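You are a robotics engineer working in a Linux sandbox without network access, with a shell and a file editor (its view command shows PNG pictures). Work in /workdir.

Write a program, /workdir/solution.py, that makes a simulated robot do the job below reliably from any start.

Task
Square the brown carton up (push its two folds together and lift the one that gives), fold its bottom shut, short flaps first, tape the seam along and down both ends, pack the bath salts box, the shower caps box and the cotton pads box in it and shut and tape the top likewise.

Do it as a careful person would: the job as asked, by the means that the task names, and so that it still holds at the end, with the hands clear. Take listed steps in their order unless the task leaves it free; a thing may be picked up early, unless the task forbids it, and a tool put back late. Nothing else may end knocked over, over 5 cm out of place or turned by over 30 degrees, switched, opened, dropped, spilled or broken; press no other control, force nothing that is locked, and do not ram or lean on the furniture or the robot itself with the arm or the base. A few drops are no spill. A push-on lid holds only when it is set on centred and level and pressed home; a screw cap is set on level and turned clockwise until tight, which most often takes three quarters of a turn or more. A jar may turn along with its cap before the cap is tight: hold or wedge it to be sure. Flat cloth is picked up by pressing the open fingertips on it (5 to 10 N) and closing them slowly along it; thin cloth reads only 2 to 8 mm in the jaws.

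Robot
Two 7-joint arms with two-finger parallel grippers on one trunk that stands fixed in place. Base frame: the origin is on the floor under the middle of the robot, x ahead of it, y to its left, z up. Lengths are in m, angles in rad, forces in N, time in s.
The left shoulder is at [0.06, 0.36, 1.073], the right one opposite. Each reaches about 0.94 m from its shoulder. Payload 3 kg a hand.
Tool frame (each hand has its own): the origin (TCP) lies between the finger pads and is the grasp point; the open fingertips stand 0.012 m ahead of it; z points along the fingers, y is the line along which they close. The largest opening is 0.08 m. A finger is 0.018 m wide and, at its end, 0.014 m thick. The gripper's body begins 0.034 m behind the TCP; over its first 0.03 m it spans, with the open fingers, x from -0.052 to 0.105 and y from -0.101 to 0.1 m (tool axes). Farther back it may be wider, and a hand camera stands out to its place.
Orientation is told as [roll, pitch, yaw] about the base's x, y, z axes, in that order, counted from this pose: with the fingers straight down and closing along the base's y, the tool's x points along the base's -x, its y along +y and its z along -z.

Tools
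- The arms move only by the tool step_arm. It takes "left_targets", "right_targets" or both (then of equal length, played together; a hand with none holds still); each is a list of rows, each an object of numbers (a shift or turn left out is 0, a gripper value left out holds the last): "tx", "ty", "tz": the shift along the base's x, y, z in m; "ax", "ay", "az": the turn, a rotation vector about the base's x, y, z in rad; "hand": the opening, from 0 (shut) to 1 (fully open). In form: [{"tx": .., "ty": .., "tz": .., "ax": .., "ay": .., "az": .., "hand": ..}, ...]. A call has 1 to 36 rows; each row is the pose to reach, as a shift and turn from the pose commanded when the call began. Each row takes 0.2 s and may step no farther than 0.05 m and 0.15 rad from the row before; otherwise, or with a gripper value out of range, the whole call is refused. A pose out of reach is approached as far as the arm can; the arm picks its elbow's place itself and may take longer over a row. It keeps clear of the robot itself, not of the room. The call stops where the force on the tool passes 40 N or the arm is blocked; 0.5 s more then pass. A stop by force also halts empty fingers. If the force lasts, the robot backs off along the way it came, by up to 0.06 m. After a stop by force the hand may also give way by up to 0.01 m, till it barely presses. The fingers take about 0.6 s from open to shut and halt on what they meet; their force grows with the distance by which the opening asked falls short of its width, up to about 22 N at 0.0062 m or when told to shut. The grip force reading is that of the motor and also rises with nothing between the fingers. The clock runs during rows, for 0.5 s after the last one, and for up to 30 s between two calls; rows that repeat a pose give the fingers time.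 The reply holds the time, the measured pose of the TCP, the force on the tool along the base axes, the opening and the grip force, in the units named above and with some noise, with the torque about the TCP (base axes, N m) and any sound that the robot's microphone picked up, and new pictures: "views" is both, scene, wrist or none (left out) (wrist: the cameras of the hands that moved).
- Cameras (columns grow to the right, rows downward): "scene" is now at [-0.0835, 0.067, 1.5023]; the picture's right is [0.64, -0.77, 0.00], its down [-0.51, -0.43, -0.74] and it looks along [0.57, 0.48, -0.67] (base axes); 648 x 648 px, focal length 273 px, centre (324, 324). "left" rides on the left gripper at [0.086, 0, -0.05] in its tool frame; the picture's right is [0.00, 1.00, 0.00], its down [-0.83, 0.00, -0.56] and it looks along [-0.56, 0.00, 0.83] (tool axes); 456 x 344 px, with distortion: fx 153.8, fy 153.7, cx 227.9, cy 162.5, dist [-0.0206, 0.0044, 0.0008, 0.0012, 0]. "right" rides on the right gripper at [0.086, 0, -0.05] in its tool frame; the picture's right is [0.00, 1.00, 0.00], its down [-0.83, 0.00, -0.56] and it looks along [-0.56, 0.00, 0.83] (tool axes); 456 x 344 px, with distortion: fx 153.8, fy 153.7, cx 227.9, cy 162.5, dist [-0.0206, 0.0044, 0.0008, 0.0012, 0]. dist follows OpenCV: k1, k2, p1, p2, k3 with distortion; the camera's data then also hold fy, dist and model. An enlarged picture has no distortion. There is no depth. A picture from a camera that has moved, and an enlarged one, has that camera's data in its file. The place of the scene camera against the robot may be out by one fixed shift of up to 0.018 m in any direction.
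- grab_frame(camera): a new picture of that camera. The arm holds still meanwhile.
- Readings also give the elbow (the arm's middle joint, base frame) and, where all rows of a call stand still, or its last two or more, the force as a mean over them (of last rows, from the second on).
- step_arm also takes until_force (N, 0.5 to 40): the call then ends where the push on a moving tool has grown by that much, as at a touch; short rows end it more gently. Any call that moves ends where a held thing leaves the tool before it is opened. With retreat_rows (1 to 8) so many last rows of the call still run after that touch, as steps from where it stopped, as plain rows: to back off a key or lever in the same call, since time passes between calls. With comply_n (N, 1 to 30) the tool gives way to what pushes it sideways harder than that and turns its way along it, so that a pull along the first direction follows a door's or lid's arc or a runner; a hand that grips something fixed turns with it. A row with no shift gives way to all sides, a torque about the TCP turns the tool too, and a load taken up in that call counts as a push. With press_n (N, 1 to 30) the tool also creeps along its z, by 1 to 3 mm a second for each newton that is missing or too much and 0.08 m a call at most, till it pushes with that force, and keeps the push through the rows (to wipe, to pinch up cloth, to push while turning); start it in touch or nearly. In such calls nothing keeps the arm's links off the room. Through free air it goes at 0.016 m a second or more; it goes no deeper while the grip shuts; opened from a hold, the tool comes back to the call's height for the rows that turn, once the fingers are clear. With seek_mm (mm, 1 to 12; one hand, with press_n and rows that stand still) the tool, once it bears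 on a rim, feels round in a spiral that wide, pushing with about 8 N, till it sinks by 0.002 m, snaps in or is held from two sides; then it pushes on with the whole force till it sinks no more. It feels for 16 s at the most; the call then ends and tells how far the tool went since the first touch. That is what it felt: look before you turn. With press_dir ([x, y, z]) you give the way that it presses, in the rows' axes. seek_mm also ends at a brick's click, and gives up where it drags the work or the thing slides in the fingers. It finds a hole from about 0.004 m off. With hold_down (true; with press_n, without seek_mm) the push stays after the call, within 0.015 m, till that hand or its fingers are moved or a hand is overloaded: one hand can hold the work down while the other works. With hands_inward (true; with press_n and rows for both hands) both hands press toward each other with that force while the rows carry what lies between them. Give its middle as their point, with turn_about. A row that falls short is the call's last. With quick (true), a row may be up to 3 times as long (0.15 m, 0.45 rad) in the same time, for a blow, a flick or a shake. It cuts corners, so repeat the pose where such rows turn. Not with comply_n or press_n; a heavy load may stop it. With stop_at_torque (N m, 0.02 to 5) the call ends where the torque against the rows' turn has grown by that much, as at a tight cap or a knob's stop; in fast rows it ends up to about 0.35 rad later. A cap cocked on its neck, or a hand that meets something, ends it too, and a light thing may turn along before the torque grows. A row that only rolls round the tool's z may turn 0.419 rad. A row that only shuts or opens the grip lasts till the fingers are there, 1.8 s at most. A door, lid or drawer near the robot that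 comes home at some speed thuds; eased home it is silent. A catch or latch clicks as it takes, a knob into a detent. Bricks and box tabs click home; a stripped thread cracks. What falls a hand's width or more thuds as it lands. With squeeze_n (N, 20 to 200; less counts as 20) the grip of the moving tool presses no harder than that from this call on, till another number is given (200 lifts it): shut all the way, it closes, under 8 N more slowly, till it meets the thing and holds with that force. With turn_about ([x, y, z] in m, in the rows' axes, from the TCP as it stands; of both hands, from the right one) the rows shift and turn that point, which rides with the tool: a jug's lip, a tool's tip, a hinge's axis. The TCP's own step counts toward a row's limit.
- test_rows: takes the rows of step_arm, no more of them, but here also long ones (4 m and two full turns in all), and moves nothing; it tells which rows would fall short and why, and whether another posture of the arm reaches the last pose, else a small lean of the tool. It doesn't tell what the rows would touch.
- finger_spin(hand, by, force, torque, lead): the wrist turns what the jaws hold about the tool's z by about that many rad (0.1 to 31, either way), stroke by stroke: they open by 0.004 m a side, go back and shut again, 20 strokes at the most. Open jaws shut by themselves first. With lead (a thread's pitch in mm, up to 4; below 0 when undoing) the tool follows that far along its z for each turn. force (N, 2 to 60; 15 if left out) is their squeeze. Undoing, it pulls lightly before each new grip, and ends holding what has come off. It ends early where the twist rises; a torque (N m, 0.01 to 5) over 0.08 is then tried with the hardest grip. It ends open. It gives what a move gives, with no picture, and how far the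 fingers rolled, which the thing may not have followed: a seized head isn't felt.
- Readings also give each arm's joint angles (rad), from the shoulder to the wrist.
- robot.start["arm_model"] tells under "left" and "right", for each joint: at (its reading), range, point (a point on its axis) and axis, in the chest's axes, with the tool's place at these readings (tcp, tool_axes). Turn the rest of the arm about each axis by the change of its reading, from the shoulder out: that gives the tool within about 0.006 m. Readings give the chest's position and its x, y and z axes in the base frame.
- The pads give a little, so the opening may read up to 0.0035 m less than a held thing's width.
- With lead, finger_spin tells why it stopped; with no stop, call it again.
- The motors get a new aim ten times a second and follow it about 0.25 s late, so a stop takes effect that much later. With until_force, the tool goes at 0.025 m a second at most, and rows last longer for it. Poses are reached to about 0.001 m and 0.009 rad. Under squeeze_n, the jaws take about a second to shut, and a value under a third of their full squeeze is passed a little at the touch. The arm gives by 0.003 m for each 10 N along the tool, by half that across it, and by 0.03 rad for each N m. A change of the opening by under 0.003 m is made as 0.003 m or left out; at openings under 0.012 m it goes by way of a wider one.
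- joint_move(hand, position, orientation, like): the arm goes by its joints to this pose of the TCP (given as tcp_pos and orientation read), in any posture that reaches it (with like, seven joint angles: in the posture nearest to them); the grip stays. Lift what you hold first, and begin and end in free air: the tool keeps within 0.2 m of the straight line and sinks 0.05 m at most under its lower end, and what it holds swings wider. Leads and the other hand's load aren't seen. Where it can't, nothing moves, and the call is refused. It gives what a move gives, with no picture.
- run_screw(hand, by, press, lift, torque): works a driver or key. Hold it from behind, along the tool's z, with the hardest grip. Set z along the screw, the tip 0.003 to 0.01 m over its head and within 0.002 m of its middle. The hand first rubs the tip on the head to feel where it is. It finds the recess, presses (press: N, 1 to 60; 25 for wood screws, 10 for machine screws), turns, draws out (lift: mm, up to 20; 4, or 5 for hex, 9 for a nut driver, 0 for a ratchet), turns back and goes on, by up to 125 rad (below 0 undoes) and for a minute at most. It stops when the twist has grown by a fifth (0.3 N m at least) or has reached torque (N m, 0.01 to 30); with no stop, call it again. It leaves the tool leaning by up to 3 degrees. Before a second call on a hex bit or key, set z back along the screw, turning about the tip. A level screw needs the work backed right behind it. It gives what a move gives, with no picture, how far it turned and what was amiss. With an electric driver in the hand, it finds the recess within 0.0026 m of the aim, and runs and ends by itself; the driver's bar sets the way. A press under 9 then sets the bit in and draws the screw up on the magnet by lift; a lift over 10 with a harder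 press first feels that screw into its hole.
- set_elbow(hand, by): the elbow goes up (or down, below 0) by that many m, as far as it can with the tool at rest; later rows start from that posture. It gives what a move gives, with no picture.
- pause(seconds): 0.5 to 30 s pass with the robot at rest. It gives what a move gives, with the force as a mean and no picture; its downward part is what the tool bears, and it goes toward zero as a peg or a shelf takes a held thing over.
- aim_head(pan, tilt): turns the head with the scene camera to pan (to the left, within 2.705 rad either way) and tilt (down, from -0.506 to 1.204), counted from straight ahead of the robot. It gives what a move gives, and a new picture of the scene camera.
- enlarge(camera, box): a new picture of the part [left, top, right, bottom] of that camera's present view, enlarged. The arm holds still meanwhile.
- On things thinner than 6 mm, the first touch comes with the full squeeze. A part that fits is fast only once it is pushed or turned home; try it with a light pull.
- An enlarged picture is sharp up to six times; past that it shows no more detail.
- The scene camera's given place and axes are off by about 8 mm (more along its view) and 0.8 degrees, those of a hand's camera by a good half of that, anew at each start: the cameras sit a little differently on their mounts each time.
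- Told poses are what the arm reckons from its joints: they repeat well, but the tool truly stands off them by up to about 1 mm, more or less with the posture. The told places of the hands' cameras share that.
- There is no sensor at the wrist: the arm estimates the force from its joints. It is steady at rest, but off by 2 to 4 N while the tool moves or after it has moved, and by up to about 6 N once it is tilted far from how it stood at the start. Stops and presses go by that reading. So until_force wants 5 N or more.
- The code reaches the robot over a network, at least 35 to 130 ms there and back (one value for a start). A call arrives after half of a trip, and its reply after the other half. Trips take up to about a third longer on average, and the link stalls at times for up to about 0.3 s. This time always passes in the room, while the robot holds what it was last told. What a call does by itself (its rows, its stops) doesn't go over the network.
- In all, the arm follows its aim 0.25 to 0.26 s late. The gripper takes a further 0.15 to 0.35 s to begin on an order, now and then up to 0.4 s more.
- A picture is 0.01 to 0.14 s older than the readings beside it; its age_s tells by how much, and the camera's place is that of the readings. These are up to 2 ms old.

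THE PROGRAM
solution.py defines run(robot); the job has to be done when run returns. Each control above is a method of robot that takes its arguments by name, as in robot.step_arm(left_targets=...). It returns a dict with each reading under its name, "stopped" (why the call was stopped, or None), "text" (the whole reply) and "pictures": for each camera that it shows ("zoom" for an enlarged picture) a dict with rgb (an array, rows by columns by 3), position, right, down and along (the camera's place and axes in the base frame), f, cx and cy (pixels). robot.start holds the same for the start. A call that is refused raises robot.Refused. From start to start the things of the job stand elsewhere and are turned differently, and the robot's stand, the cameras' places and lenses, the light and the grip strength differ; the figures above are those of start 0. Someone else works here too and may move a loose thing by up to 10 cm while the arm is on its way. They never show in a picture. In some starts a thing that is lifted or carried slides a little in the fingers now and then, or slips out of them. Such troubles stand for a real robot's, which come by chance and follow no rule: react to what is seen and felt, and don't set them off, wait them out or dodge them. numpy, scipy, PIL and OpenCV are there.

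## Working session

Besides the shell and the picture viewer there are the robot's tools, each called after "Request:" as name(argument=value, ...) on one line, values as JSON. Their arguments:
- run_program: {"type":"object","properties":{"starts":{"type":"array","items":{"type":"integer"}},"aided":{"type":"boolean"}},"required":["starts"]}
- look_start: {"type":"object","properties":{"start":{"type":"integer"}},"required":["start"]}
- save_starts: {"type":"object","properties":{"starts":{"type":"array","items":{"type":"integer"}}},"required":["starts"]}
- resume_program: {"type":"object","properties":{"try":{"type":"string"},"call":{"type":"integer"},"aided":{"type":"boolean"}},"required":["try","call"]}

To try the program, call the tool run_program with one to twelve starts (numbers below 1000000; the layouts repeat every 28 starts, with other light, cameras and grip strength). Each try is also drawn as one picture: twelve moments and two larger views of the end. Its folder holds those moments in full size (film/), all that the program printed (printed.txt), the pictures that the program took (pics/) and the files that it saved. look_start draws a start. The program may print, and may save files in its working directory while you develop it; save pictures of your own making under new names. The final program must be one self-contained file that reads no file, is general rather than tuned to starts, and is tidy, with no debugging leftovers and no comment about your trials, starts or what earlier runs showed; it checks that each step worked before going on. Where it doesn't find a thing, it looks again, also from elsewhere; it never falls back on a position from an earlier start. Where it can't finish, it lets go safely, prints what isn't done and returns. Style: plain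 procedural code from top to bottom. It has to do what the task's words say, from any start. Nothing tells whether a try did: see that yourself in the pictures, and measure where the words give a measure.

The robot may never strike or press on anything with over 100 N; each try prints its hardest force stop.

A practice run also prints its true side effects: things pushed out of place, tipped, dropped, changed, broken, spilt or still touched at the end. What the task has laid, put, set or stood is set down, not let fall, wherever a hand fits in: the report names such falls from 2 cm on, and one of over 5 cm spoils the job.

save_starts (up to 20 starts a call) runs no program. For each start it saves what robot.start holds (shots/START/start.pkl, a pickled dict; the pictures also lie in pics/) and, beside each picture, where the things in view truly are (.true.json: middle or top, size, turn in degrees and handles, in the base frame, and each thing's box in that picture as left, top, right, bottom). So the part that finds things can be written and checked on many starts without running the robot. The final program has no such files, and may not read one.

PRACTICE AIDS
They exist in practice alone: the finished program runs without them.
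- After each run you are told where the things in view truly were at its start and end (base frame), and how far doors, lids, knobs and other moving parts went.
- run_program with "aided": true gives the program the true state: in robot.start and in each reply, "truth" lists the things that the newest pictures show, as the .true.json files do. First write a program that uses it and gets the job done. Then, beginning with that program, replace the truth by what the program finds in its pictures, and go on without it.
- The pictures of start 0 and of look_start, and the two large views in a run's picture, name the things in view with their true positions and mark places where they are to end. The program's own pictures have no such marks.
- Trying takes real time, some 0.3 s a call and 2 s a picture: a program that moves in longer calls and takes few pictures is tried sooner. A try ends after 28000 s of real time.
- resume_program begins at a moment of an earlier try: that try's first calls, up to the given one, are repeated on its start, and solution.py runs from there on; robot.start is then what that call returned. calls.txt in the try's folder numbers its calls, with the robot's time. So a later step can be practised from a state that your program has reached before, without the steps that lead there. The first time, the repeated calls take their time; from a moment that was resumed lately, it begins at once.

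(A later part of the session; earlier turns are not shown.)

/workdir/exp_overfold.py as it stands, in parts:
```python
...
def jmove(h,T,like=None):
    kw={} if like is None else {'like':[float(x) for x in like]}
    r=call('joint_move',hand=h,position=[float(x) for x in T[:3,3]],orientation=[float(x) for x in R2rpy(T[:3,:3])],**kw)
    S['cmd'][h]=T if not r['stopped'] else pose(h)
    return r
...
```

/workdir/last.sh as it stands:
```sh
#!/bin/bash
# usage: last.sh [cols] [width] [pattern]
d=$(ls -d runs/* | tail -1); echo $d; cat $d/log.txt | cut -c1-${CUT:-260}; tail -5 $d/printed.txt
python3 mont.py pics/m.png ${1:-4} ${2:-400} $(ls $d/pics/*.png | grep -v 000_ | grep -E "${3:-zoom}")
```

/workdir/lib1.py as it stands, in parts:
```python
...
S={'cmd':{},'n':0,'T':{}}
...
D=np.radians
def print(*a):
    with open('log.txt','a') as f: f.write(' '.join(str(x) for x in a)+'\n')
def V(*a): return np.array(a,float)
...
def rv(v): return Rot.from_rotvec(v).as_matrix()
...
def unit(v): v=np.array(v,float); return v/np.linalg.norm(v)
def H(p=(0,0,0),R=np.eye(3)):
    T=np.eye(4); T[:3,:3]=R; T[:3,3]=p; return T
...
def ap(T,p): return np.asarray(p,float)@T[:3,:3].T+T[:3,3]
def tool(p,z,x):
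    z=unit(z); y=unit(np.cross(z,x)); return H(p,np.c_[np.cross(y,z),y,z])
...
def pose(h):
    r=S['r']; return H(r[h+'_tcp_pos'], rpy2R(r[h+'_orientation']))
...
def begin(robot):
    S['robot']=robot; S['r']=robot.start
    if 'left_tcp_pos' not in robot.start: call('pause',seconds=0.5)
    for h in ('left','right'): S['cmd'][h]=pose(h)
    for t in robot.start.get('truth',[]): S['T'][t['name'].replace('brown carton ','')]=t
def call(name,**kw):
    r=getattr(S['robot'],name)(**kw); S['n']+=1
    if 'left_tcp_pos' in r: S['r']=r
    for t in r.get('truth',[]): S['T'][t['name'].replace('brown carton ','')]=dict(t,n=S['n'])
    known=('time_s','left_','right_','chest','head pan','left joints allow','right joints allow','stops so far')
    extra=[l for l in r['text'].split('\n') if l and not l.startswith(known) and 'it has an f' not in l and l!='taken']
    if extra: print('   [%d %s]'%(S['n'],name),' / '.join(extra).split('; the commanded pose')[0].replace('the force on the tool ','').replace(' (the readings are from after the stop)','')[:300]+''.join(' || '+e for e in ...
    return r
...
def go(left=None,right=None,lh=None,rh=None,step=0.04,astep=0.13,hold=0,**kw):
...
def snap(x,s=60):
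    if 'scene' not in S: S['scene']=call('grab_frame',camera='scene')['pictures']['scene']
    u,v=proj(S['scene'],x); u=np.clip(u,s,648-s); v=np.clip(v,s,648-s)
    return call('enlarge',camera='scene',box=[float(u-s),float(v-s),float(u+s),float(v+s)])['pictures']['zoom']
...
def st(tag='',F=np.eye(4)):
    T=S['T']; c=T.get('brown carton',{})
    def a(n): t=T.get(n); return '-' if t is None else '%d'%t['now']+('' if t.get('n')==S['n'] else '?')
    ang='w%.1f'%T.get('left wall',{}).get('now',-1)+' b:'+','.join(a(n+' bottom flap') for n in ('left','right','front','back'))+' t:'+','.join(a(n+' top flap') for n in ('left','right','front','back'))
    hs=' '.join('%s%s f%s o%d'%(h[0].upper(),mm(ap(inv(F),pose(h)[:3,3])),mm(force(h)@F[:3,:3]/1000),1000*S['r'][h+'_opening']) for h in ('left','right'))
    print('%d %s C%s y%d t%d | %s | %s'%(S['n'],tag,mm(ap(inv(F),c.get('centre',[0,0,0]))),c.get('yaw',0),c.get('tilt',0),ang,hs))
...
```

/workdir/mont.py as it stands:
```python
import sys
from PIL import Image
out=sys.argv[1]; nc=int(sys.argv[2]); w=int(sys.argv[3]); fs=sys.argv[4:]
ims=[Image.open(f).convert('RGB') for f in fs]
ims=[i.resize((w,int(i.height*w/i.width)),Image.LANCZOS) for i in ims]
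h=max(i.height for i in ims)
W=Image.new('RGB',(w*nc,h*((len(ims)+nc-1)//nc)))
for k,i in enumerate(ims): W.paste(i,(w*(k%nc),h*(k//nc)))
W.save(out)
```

View /workdir/pics/m.png

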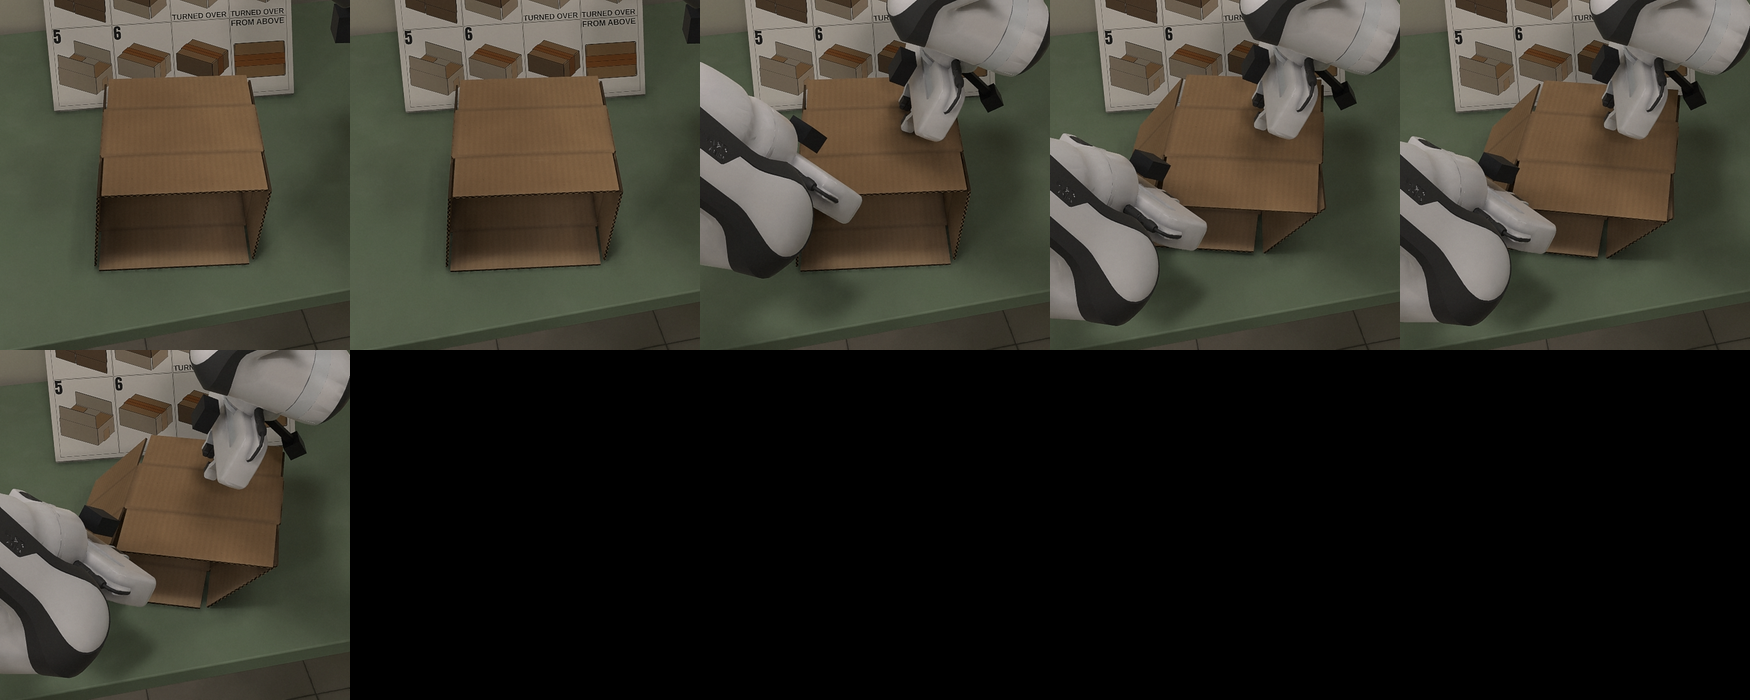

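```bash
cd /workdir; cat > rect.py <<'E'
import numpy as np, json, cv2
def load(f):
    P=json.load(open(f+'.json')); P={k:(np.array(v) if isinstance(v,list) else v) for k,v in P.items()}; P['rgb']=cv2.imread(f+'.png')[:,:,::-1].copy(); return P
def project(P,x):
    d=np.asarray(x)-P['position']; z=d@P['along']; a=d@P['right']/z; b=d@P['down']/z
    if 'dist' in P:
        k1,k2,p1,p2,k3=P['dist']; r=a*a+b*b; s=1+k1*r+k2*r*r+k3*r**3
        a,b=a*s+2*p1*a*b+p2*(r+2*a*a),b*s+p1*(r+2*b*b)+2*p2*a*b
    return np.stack([P['cx']+P['f']*a,P['cy']+P.get('fy',P['f'])*b],-1)
def rectify(P,o,ex,ey,xr,yr,res=0.00025,grid=0.02):
    xs=np.arange(xr[0],xr[1],res); ys=np.arange(yr[1],yr[0],-res)
    pts=np.array(o)+xs[None,:,None]*np.array(ex)+ys[:,None,None]*np.array(ey)
    uv=project(P,pts).astype(np.float32)-0.5
    im=cv2.remap(P['rgb'],uv[...,0],uv[...,1],cv2.INTER_CUBIC)
    im=(255*(im/255.)**0.6).astype(np.uint8)
    if grid:
        ov=im.copy()
        for x in np.arange(np.ceil(xr[0]/grid),xr[1]/grid)*grid:
            c=int((x-xr[0])/res); cv2.line(ov,(c,0),(c,im.shape[0]),(255,255,255),1); cv2.putText(im,'%d'%round(x*1000),(c+2,12),0,0.45,(255,255,0),1)
        for y in np.arange(np.ceil(yr[0]/grid),yr[1]/grid)*grid:
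            c=int((yr[1]-y)/res); cv2.line(ov,(0,c),(im.shape[1],c),(255,255,255),1); cv2.putText(im,'%d'%round(y*1000),(2,c-2),0,0.45,(255,255,0),1)
        im=cv2.addWeighted(im,0.75,ov,0.25,0)
    return im
def save(f,im): cv2.imwrite(f,im[:,:,::-1])
E
python3 - <<'E'
from rect import *
P=load('runs/003_start3/pics/010_zoom'); a=np.radians(8); ex=[np.cos(a),np.sin(a),0]; ey=[-np.sin(a),np.cos(a),0]
P2=load('runs/003_start3/pics/016_zoom'); P3=load('runs/003_start3/pics/025_right')
ims=[rectify(P,[.656,-.463,.748+0.053],ex,ey,(-.17,.17),(-.075,.075),0.0003),rectify(P2,[.656,-.463,.748+0.053],ex,ey,(-.17,.17),(-.075,.075),0.0003),rectify(P3,[.656,-.463,.748+0.044],ex,ey,(-.17,.17),(-.075,.03),0.0003)]
save('pics/m.png',np.vstack(ims))
E
```

```text
(no output)
```

View /workdir/pics/m.png

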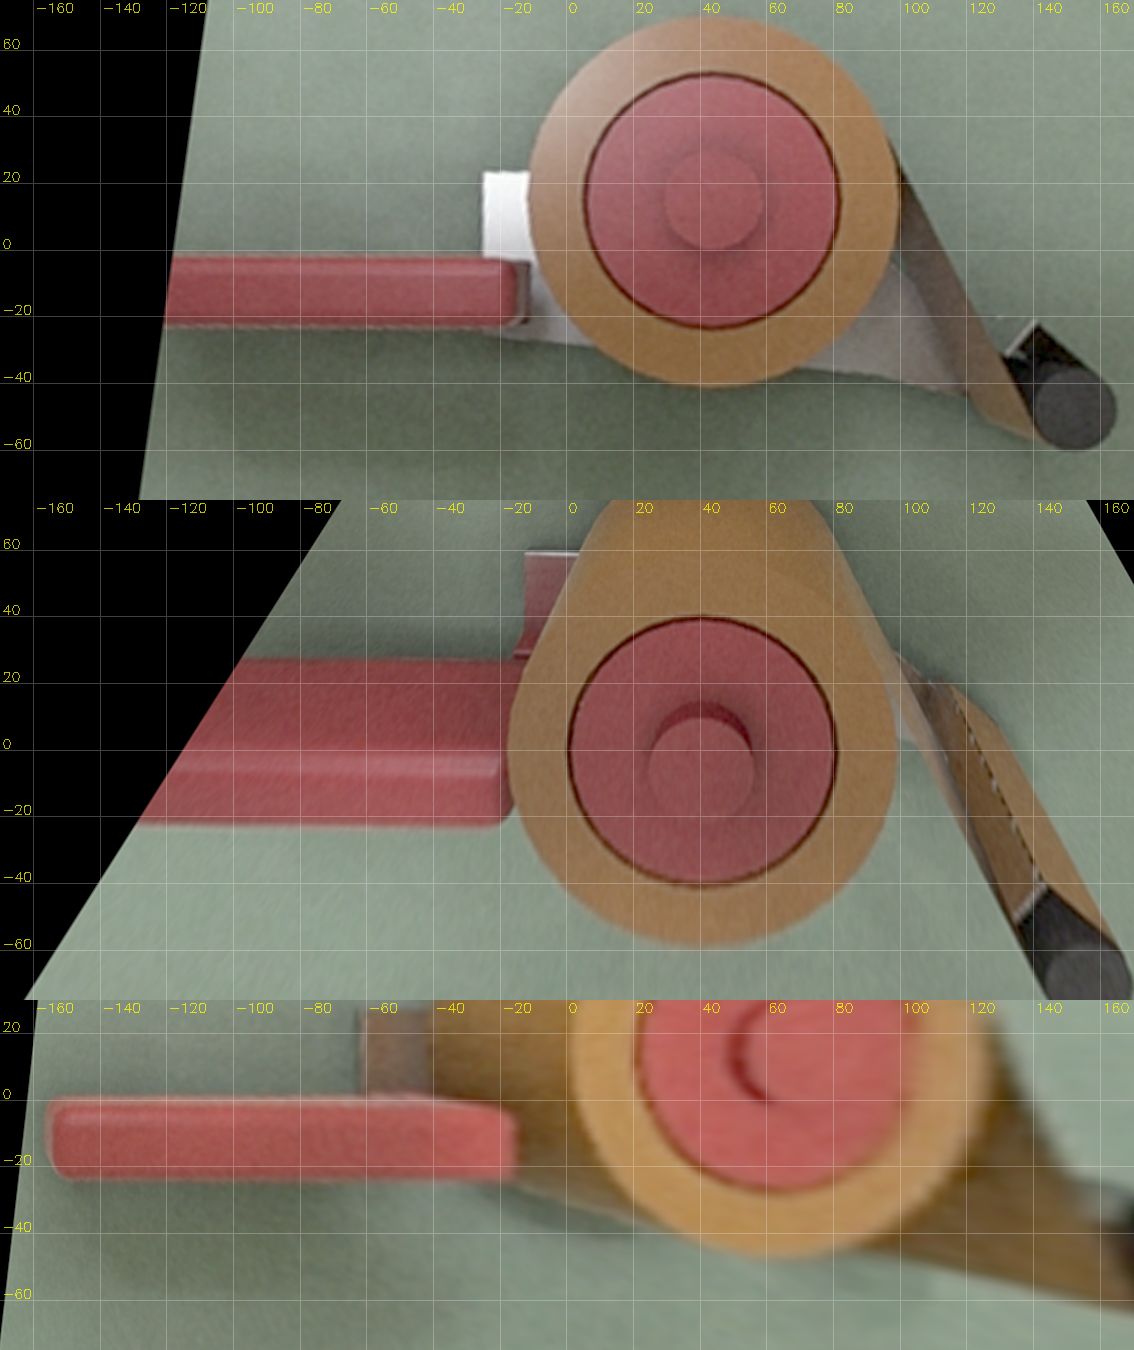

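```bash
cd /workdir
cat >> lib1.py <<'E'
def gst(tag=''):
    g=S['T']['red tape gun']; r=S['r']
    print(S['n'],tag,'gun',g['centre'],g['yaw'],g['tilt'],g.get('handles'),'' if g.get('n')==S['n'] else '?','f',r['right_force'],'tq',r['right_wrist_torque'],'o',r['right_opening'],r['right_finger_force'])
E
cat lib1.py > solution.py; cat >> solution.py <<'E'
def run(robot):
    begin(robot)
    G=H([0.761,-0.449,0.7607],rv(Z*D(25)))
    mid=G[:3,3]
    call('aim_head',pan=-0.35,tilt=0.72)
    g=G@tool([-0.035,-0.016,0],-Z,-X)
    go(None,[H([0,0,.2])@g],rh=0.6); snap(mid,70); gst()
    go(None,g,views='wrist');go(rh=0,squeeze_n=200); gst('shut')
    go(None,H([0,0,.05])@g,step=0.01,hold=3); gst('up')
    go(None,H([0,0,.2])@g,hold=3,views='wrist'); gst('up');snap(mid+Z*.2,70)
    call('pause',seconds=10); gst('wait')
E
```

```text
(no output)
```

Request:
resume_program(try="013_start14", call=48, aided=true)

```text
start 14: the program ran to its end; ended at 100 s after 10 calls; force stops 0; side effects: tape gun is still touched; picture: runs/015_start14/film.png
truly, at the start (base frame, m): brown carton middle [0.659, -0.011, 0.733], turned -91.0 degrees; bath salts box middle [0.495, 0.181, 0.756], turned -110.0 degrees; brown carton inside top [0.617, -0.01, 0.805], turned -91.0 degrees; shower caps box middle [0.786, 0.263, 0.747], turned 165.0 degrees; cotton pads box middle [0.651, 0.192, 0.758], turned 157.0 degrees; brown carton back bottom flap middle [0.574, -0.15, 0.742], turned to 0.0 degrees (shut 90.0, open 0.0); brown carton back wall middle [0.658, -0.151, 0.742], turned to 178.0 degrees (shut 90.0, open 0.0); brown carton back top flap middle [0.741, -0.152, 0.742], turned to 0.0 degrees (shut 90.0, open 0.0); brown carton front bottom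 flap middle [0.575, -0.01, 0.733], turned to 0.0 degrees (shut 90.0, open 0.0); brown carton left bottom flap middle [0.579, 0.025, 0.739], turned to 0.0 degrees (shut 90.0, open 0.0); brown carton left wall middle [0.659, 0.024, 0.739], turned to 2.0 degrees (shut 90.0, open 0.0); brown carton front top flap middle [0.743, -0.012, 0.733], turned to 0.0 degrees (shut 90.0, open 0.0); brown carton left top flap middle [0.739, 0.024, 0.739], turned to 0.0 degrees (shut 90.0, open 0.0); red tape gun middle [0.761, -0.449, 0.76], turned 25.0 degrees
truly, at the end (base frame, m): brown carton middle [0.661, -0.009, 0.733], turned -90.0 degrees; bath salts box middle [0.498, 0.521, 0.756], turned 180.0 degrees; shower caps box middle [0.699, 0.52, 0.747], turned -180.0 degrees; cotton pads box middle [0.601, 0.52, 0.758], turned -180.0 degrees; red tape gun middle [0.759, -0.449, 0.948], turned 25.0 degrees; brown carton left wall middle [0.661, 0.09, 0.805], turned to 83.6 degrees (shut 90.0, open 0.0); brown carton left top flap middle [0.741, 0.09, 0.805], turned to 0.0 degrees (shut 90.0, open 0.0); brown carton left bottom flap middle [0.581, 0.09, 0.805], turned to 0.0 degrees (shut 90.0, open 0.0); brown carton back wall middle [0.661, -0.024, 0.876], turned to 96.4 degrees (shut 90.0, open 0.0); brown carton right top flap middle [0.741, -0.123, 0.804], turned to -0.0 degrees (shut 90.0, open 0.0); brown carton back top flap middle [0.745, -0.024, 0.876], turned to 0.1 degrees (shut 90.0, open 0.0); brown carton back bottom flap middle [0.577, -0.025, 0.876], turned to 0.1 degrees (shut 90.0, open 0.0); brown carton right wall middle [0.662, -0.124, 0.804], turned to 83.6 degrees (shut 90.0, open 0.0); brown carton right bottom flap middle [0.582, -0.124, 0.804],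 turned to -0.0 degrees (shut 90.0, open 0.0); brown carton front bottom flap middle [0.577, -0.009, 0.733], turned to 0.2 degrees (shut 90.0, open 0.0)
truly, parts that move: brown carton back bottom flap turns from 90 (shut) to 0 (open) degrees: 0 at the start, 0 to 0.1 on the way, 0.1 at the end; brown carton back wall turns from 90 (shut) to 0 (open) degrees: 178 at the start, 96.4 to 178 on the way, 96.4 at the end; brown carton back top flap turns from 90 (shut) to 0 (open) degrees: 0 at the start, 0 to 0.1 on the way, 0.1 at the end; brown carton front bottom flap turns from 90 (shut) to 0 (open) degrees: 0 at the start, 0 to 0.2 on the way, 0.2 at the end; brown carton left bottom flap turns from 90 (shut) to 0 (open) degrees: 0 at the start, 0 to 0 on the way, 0 at the end; brown carton left wall turns from 90 (shut) to 0 (open) degrees: 2 at the start, 2 to 83.6 on the way, 83.6 at the end; brown carton front top flap turns from 90 (shut) to 0 (open) degrees: 0 at the start, 0 to 0.1 on the way, 0.1 at the end; brown carton left top flap turns from 90 (shut) to 0 (open) degrees: 0 at the start, 0 to 0 on the way, 0 at the end
```

```bash
cd /workdir; ./last.sh 4 400 'zoom|right'
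```

```text
runs/015_start14
4  gun [0.761, -0.449, 0.76] 25.0 0 [[0.684, -0.505, 0.76]]  f [0.8, 0.4, 0.5] tq [0.06, 0.24, 0.02] o 0.048 0.0
6 shut gun [0.761, -0.448, 0.76] 25.0 0 [[0.683, -0.503, 0.76]]  f [1.5, 0.8, 0.7] tq [-0.32, 0.47, 0.04] o 0.0218 23.1
7 up gun [0.761, -0.448, 0.81] 25.0 1 [[0.683, -0.504, 0.811]]  f [1.1, -0.1, -4.6] tq [-0.21, 0.37, -0.01] o 0.0218 23.2
8 up gun [0.759, -0.449, 0.948] 25.0 19 [[0.686, -0.502, 0.977]]  f [1.1, -0.1, -5.5] tq [-0.13, 0.36, 0.05] o 0.0218 22.8
10 wait gun [0.759, -0.449, 0.948] 25.0 19 [[0.686, -0.502, 0.977]]  f [1.1, -0.3, -5.5] tq [-0.11, 0.36, 0.06] o 0.0218 23.5
```

View /workdir/pics/m.png

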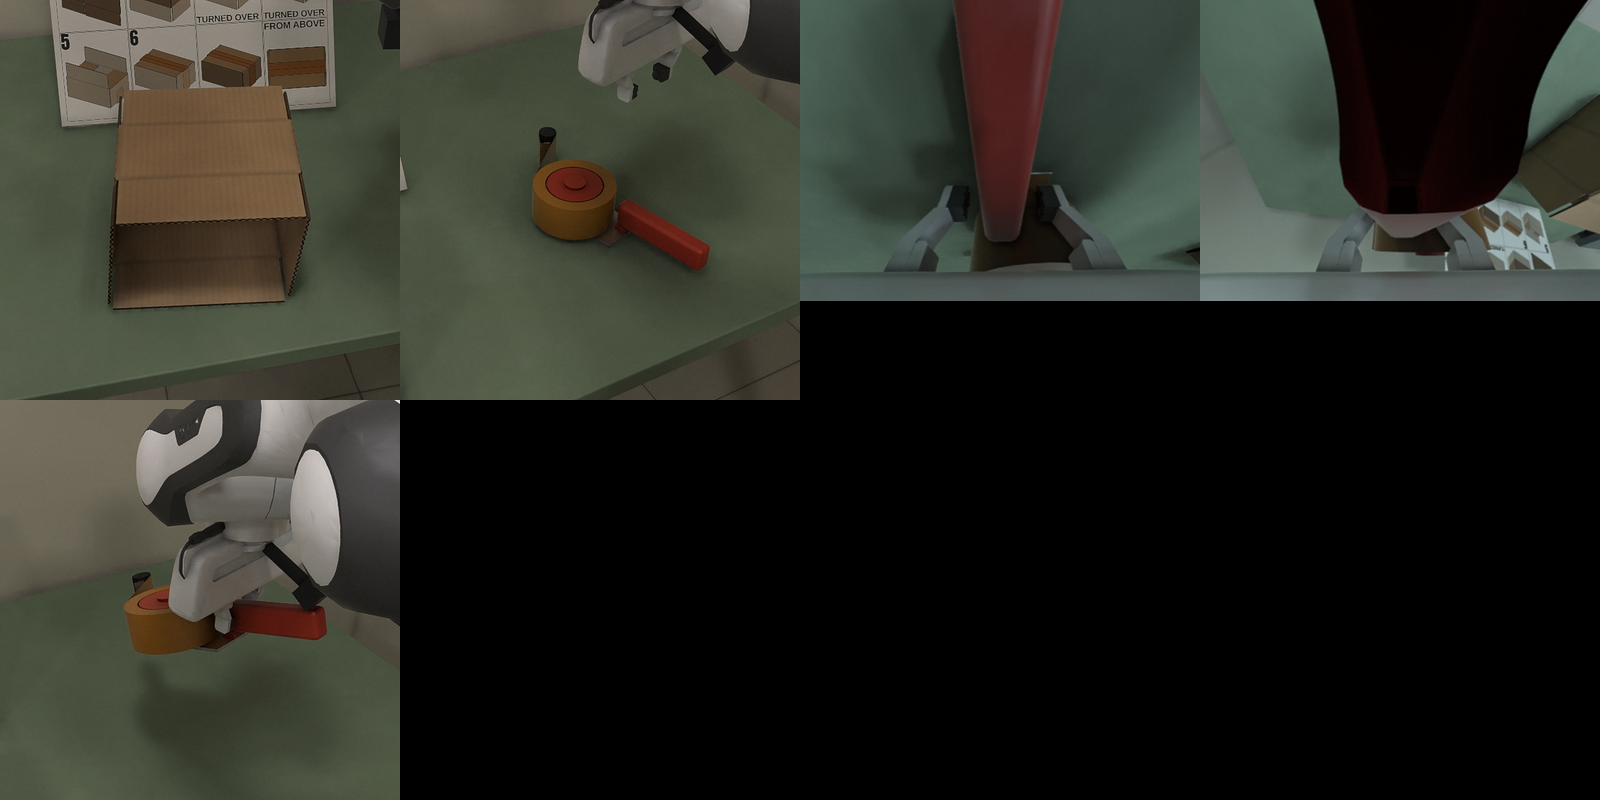

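```bash
cd /workdir
cat lib1.py > solution.py; cat >> solution.py <<'E'
def run(robot):
    begin(robot)
    F=H([0.661,-0.009,0.732],rv(Z*D(-90)))
    mid=ap(F,[0.0,0,0.05])
    snap(mid,80); cam=S['scene']['position']; out=[]
    for k in (0,1):
        c=V(0.55,-0.15,1.1); a=unit(c-cam); z=unit(-Z+a*a[2]); x=np.cross(a,z)*(-1) if k==0 else -a
        go(None,tool(c+0.07*z,z,x),rh=1,hold=4); snap(c,54); out.append((S['n'],pose('right').tolist()))
    json.dump(out,open('poses.json','w'))
    def tip(p,z,x): return F@tool(V(*p),z,x)@H([0,0,-0.012])
    go(None,[tip([0.09,0.02,0.2],[-1,-.3,-1],X),tip([0.09,0.02,0.165],[-1,-.3,-1],X)][:1],rh=0)
    go(None,tip([0.09,0.03,0.2],[-1,-.3,-1],[-1,-1,0]))
    go(None,tip([0.09,0.03,0.16],[-1,-.3,-1],[-1,-1,0]));go(None,tip([0.085,0.03,0.146],[-1,-.3,-1],[-1,-1,0]),step=0.003,hold=2); st('hold',F)
    def fl(a,r=0.05):
        n=V(0,-np.sin(D(a)),np.cos(D(a))); d=V(0,-np.cos(D(a)),-np.sin(D(a)))
        return tip(V(0.0,-0.048,0.144)+r*d+0.011*n,[0,0.25,-1],-Y)
    go([H([0,0,.08])@fl(0),fl(0)],lh=0); st('0',F); snap(mid,80)
    for top in (30,60,90):
        r=go([fl(a,0.04) for a in range(0,top+1,10)],hold=2); st('at%d'%top,F)
        if top>80: snap(mid,80)
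        if r['stopped']: break
        go([fl(a,0.04) for a in range(top,-1,-10)]); st('rel',F)
E
```

```text
(no output)
```

Request:
resume_program(try="013_start14", call=48, aided=true)

```text
start 14: the program ran to its end; ended at 113 s after 19 calls; force stops 0; side effects: supply carton back is still touched; picture: runs/016_start14/film.png
truly, at the start (base frame, m): brown carton middle [0.659, -0.011, 0.733], turned -91.0 degrees; bath salts box middle [0.495, 0.181, 0.756], turned -110.0 degrees; brown carton inside top [0.617, -0.01, 0.805], turned -91.0 degrees; shower caps box middle [0.786, 0.263, 0.747], turned 165.0 degrees; cotton pads box middle [0.651, 0.192, 0.758], turned 157.0 degrees; brown carton back bottom flap middle [0.574, -0.15, 0.742], turned to 0.0 degrees (shut 90.0, open 0.0); brown carton back wall middle [0.658, -0.151, 0.742], turned to 178.0 degrees (shut 90.0, open 0.0); brown carton back top flap middle [0.741, -0.152, 0.742], turned to 0.0 degrees (shut 90.0, open 0.0); brown carton front bottom flap middle [0.575, -0.01, 0.733], turned to 0.0 degrees (shut 90.0, open 0.0); brown carton left bottom flap middle [0.579, 0.025, 0.739], turned to 0.0 degrees (shut 90.0, open 0.0); brown carton left wall middle [0.659, 0.024, 0.739], turned to 2.0 degrees (shut 90.0, open 0.0); brown carton front top flap middle [0.743, -0.012, 0.733], turned to 0.0 degrees (shut 90.0, open 0.0); brown carton left top flap middle [0.739, 0.024, 0.739], turned to 0.0 degrees (shut 90.0, open 0.0); red tape gun middle [0.761, -0.449, 0.76], turned 25.0 degrees
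truly, at the end (base frame, m): brown carton middle [0.685, -0.001, 0.733], turned -101.0 degrees; bath salts box middle [0.498, 0.521, 0.756], turned 180.0 degrees; shower caps box middle [0.699, 0.52, 0.747], turned -180.0 degrees; cotton pads box middle [0.601, 0.52, 0.758], turned -180.0 degrees; brown carton back bottom flap middle [0.604, -0.003, 0.858], turned to 30.0 degrees (shut 90.0, open 0.0); brown carton back wall middle [0.682, -0.019, 0.876], turned to 97.4 degrees (shut 90.0, open 0.0); brown carton right wall middle [0.663, -0.115, 0.804], turned to 82.6 degrees (shut 90.0, open 0.0); brown carton back top flap middle [0.764, -0.035, 0.876], turned to 0.1 degrees (shut 90.0, open 0.0); brown carton right top flap middle [0.741, -0.13, 0.804], turned to -0.0 degrees (shut 90.0, open 0.0); brown carton right bottom flap middle [0.584, -0.1, 0.804], turned to -1.5 degrees (shut 90.0, open 0.0); brown carton left bottom flap middle [0.626, 0.111, 0.805], turned to 0.0 degrees (shut 90.0, open 0.0); brown carton front bottom flap middle [0.603, 0.015, 0.733], turned to 0.2 degrees (shut 90.0, open 0.0); brown carton left wall middle [0.704, 0.095, 0.805], turned to 82.6 degrees (shut 90.0, open 0.0); brown carton left top flap middle [0.783, 0.079, 0.805], turned to 0.0 degrees (shut 90.0, open 0.0); leaflet middle [0.995, -0.017, 0.864], turned -86.0 degrees; red tape gun middle [0.761, -0.449, 0.76], turned 25.0 degrees
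truly, parts that move: brown carton back bottom flap turns from 90 (shut) to 0 (open) degrees: 0 at the start, 0 to 60.3 on the way, 30 at the end; brown carton back wall turns from 90 (shut) to 0 (open) degrees: 178 at the start, 94.9 to 178 on the way, 97.4 at the end; brown carton back top flap turns from 90 (shut) to 0 (open) degrees: 0 at the start, 0 to 0.1 on the way, 0.1 at the end; brown carton front bottom flap turns from 90 (shut) to 0 (open) degrees: 0 at the start, 0 to 0.2 on the way, 0.2 at the end; brown carton left bottom flap turns from 90 (shut) to 0 (open) degrees: 0 at the start, 0 to 0 on the way, 0 at the end; brown carton left wall turns from 90 (shut) to 0 (open) degrees: 2 at the start, 2 to 85.1 on the way, 82.6 at the end; brown carton front top flap turns from 90 (shut) to 0 (open) degrees: 0 at the start, 0 to 0 on the way, 0 at the end; brown carton left top flap turns from 90 (shut) to 0 (open) degrees: 0 at the start, 0 to 0 on the way, 0 at the end
```

```bash
cd /workdir; ./last.sh 4 400; python3 - <<'E'
from rect import *
import glob
d=sorted(glob.glob('runs/*'))[-1]; fs=sorted(glob.glob(d+'/pics/*zoom.png')); o=json.load(open(d+'/poses.json')); ims=[]
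for k in (0,1):
    T=np.array(o[k][1]); ims.append(rectify(load(fs[k+1][:-4]),T[:3,3],T[:3,k],-T[:3,2],(-.13,.13),(-.03,.2),0.0004))
ims+=[cv2.resize(load(fs[-1][:-4])['rgb'],(ims[0].shape[0],)*2)]
save('pics/m.png',np.hstack(ims))
E
```

```text
runs/016_start14
10 hold C(0,0,2) y-90 t0 | w85.1 b:0,0,0,0 t:0,0,-,0 | L(-360,4,208) f(0,-1,2) o32 R(94,33,162) f(4,0,16) o0
11 0 C(0,0,1) y-90 t0 | w85.1 b:0,0,0,0 t:0,0,-,0 | L(-1,-101,166) f(1,-2,0) o0 R(93,33,162) f(3,1,16) o0
13 at30 C(0,1,1) y-90 t0 | w85.1 b:0,0,0,14 t:0,0,-,0 | L(0,-90,149) f(1,-4,7) o0 R(94,33,163) f(3,0,15) o0
14 rel C(0,1,1) y-90 t0 | w85.1 b:0,0,0,1 t:0,0,-,0 | L(0,-90,167) f(1,-1,-2) o0 R(93,33,162) f(3,1,15) o0
15 at60 C(0,1,1) y-90 t0 | w84.6 b:0,-1,0,48 t:0,0,-,0 | L(1,-81,131) f(-2,-7,8) o0 R(94,33,162) f(4,2,14) o0
16 rel C(0,1,1) y-90 t0 | w85.0 b:0,-1,0,22 t:0,0,-,0 | L(0,-91,167) f(1,0,-1) o0 R(93,33,162) f(2,3,14) o0
17 at90 C(-8,24,1) y-101 t0 | w82.8 b:0,-6,0,60 t:0,0,-,0 | L(1,-63,116) f(-1,-7,4) o0 R(94,35,162) f(2,8,11) o0
19 rel C(-8,24,1) y-101 t0 | w82.6 b:0,-1,0,30 t:0,0,-,0 | L(0,-90,166) f(0,0,0) o0 R(95,35,162) f(5,6,13) o0
```

View /workdir/pics/m.png

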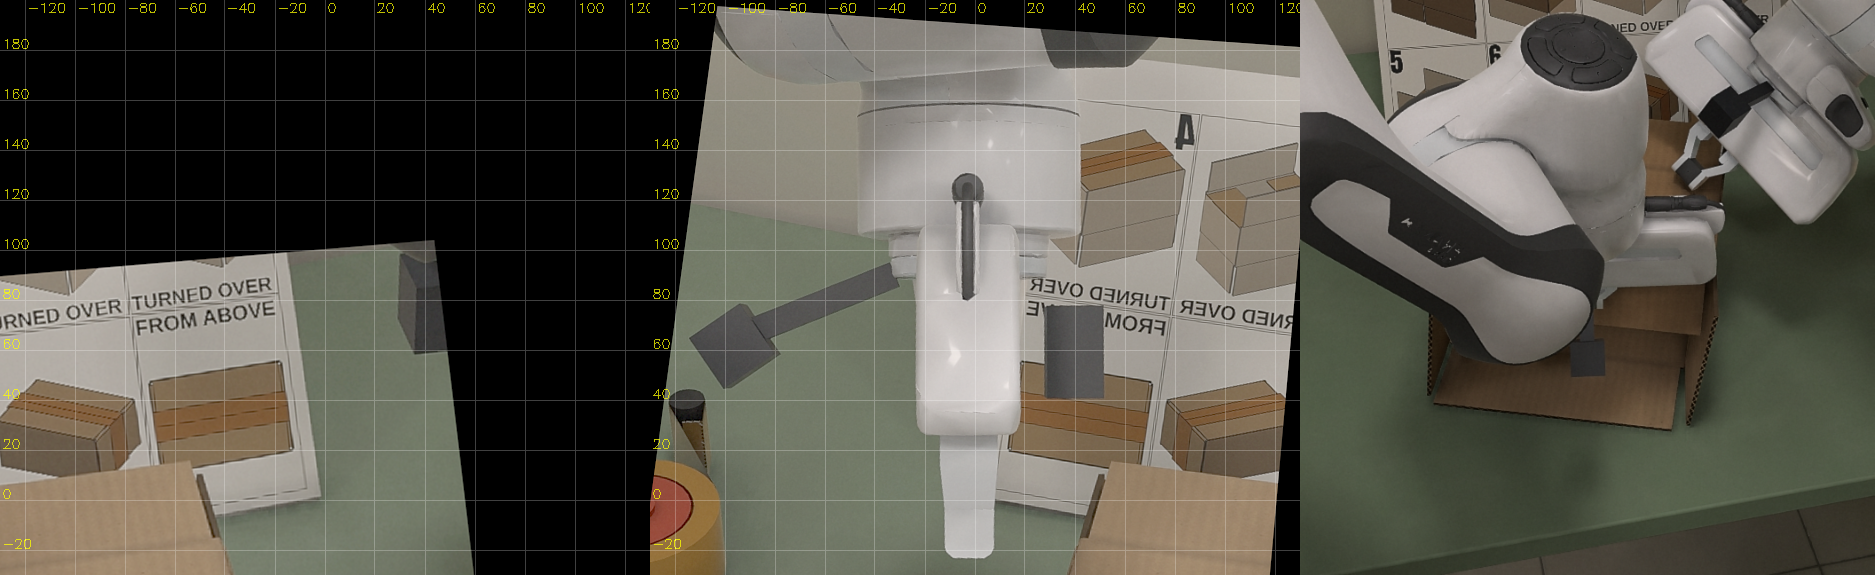

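```bash
cd /workdir
python3 - <<'E'
from rect import *
import glob
d=sorted(glob.glob('runs/*'))[-1]; fs=sorted(glob.glob(d+'/pics/*zoom.png')); o=json.load(open(d+'/poses.json')); ims=[]; print(fs)
T=np.array(o[1][1]); ims.append(rectify(load(fs[3][:-4]),T[:3,3],T[:3,1],-T[:3,2],(-.13,.13),(-.03,.2),0.0005))
save('pics/m.png',np.hstack(ims))
E
cat > kin.py <<'E'
import numpy as np, pickle
from scipy.spatial.transform import Rotation as Rot
M=pickle.load(open('/workdir/shots/14/start.pkl','rb'))['arm_model']
def skew(a): return np.array([[0,-a[2],a[1]],[a[2],0,-a[0]],[-a[1],a[0],0]])
def fk(h,q):
    m=M[h]; R=np.eye(3); t=np.array([0,0,1.073]); P=[];A=[]
    for i in range(7):
        a=np.array(m['axis'][i]); a/=np.linalg.norm(a); p=np.array(m['point'][i]); P.append(R@p+t); A.append(R@a)
        K=skew(a); d=q[i]-m['at'][i]; Ri=np.eye(3)+np.sin(d)*K+(1-np.cos(d))*K@K
        t=t+R@(p-Ri@p); R=R@Ri
    T=np.eye(4); T[:3,:3]=R@np.array(m['tool_axes']).T; T[:3,3]=R@m['tcp']+t
    return T,np.array(P),np.array(A)
if __name__=='__main__':
    np.set_printoptions(precision=4,suppress=True,linewidth=200)
    for h in ('left','right'):
        T,P,A=fk(h,np.zeros(7)); print(T[:3]); print(np.c_[P,A])
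E
python3 kin.py
```

```text
['runs/016_start14/pics/065_zoom.png', 'runs/016_start14/pics/067_zoom.png', 'runs/016_start14/pics/069_zoom.png', 'runs/016_start14/pics/072_zoom.png', 'runs/016_start14/pics/080_zoom.png', 'runs/016_start14/pics/087_zoom.png']
[[ 1.      0.0003  0.0002 -0.0279]
 [-0.0003  1.     -0.      0.36  ]
 [-0.0002  0.      1.      1.98  ]]
[[ 0.06    0.36    1.073   0.      0.     -1.    ]
 [ 0.06    0.36    1.073   0.0001  1.      0.    ]
 [ 0.06    0.36    1.389  -0.0001  0.     -1.    ]
 [ 0.1425  0.3599  1.389   0.0001  1.     -0.    ]
 [ 0.0601  0.36    1.773  -0.0001 -0.0001 -1.    ]
 [ 0.0601  0.36    1.773   0.0003  1.     -0.    ]
 [-0.0279  0.36    1.88   -0.0002  0.     -1.    ]]
[[ 1.      0.0002 -0.     -0.0279]
 [-0.0002  1.     -0.     -0.36  ]
 [ 0.      0.      1.      1.9801]]
[[ 0.06   -0.36    1.073   0.      0.      1.    ]
 [ 0.06   -0.36    1.073   0.0001  1.      0.    ]
 [ 0.06   -0.36    1.389  -0.0001 -0.      1.    ]
 [ 0.1425 -0.36    1.389   0.0001  1.      0.    ]
 [ 0.06   -0.36    1.7731 -0.     -0.0001  1.    ]
 [ 0.06   -0.36    1.7731  0.0001  1.      0.0001]
 [-0.0279 -0.3601  1.8801 -0.     -0.      1.    ]]
```

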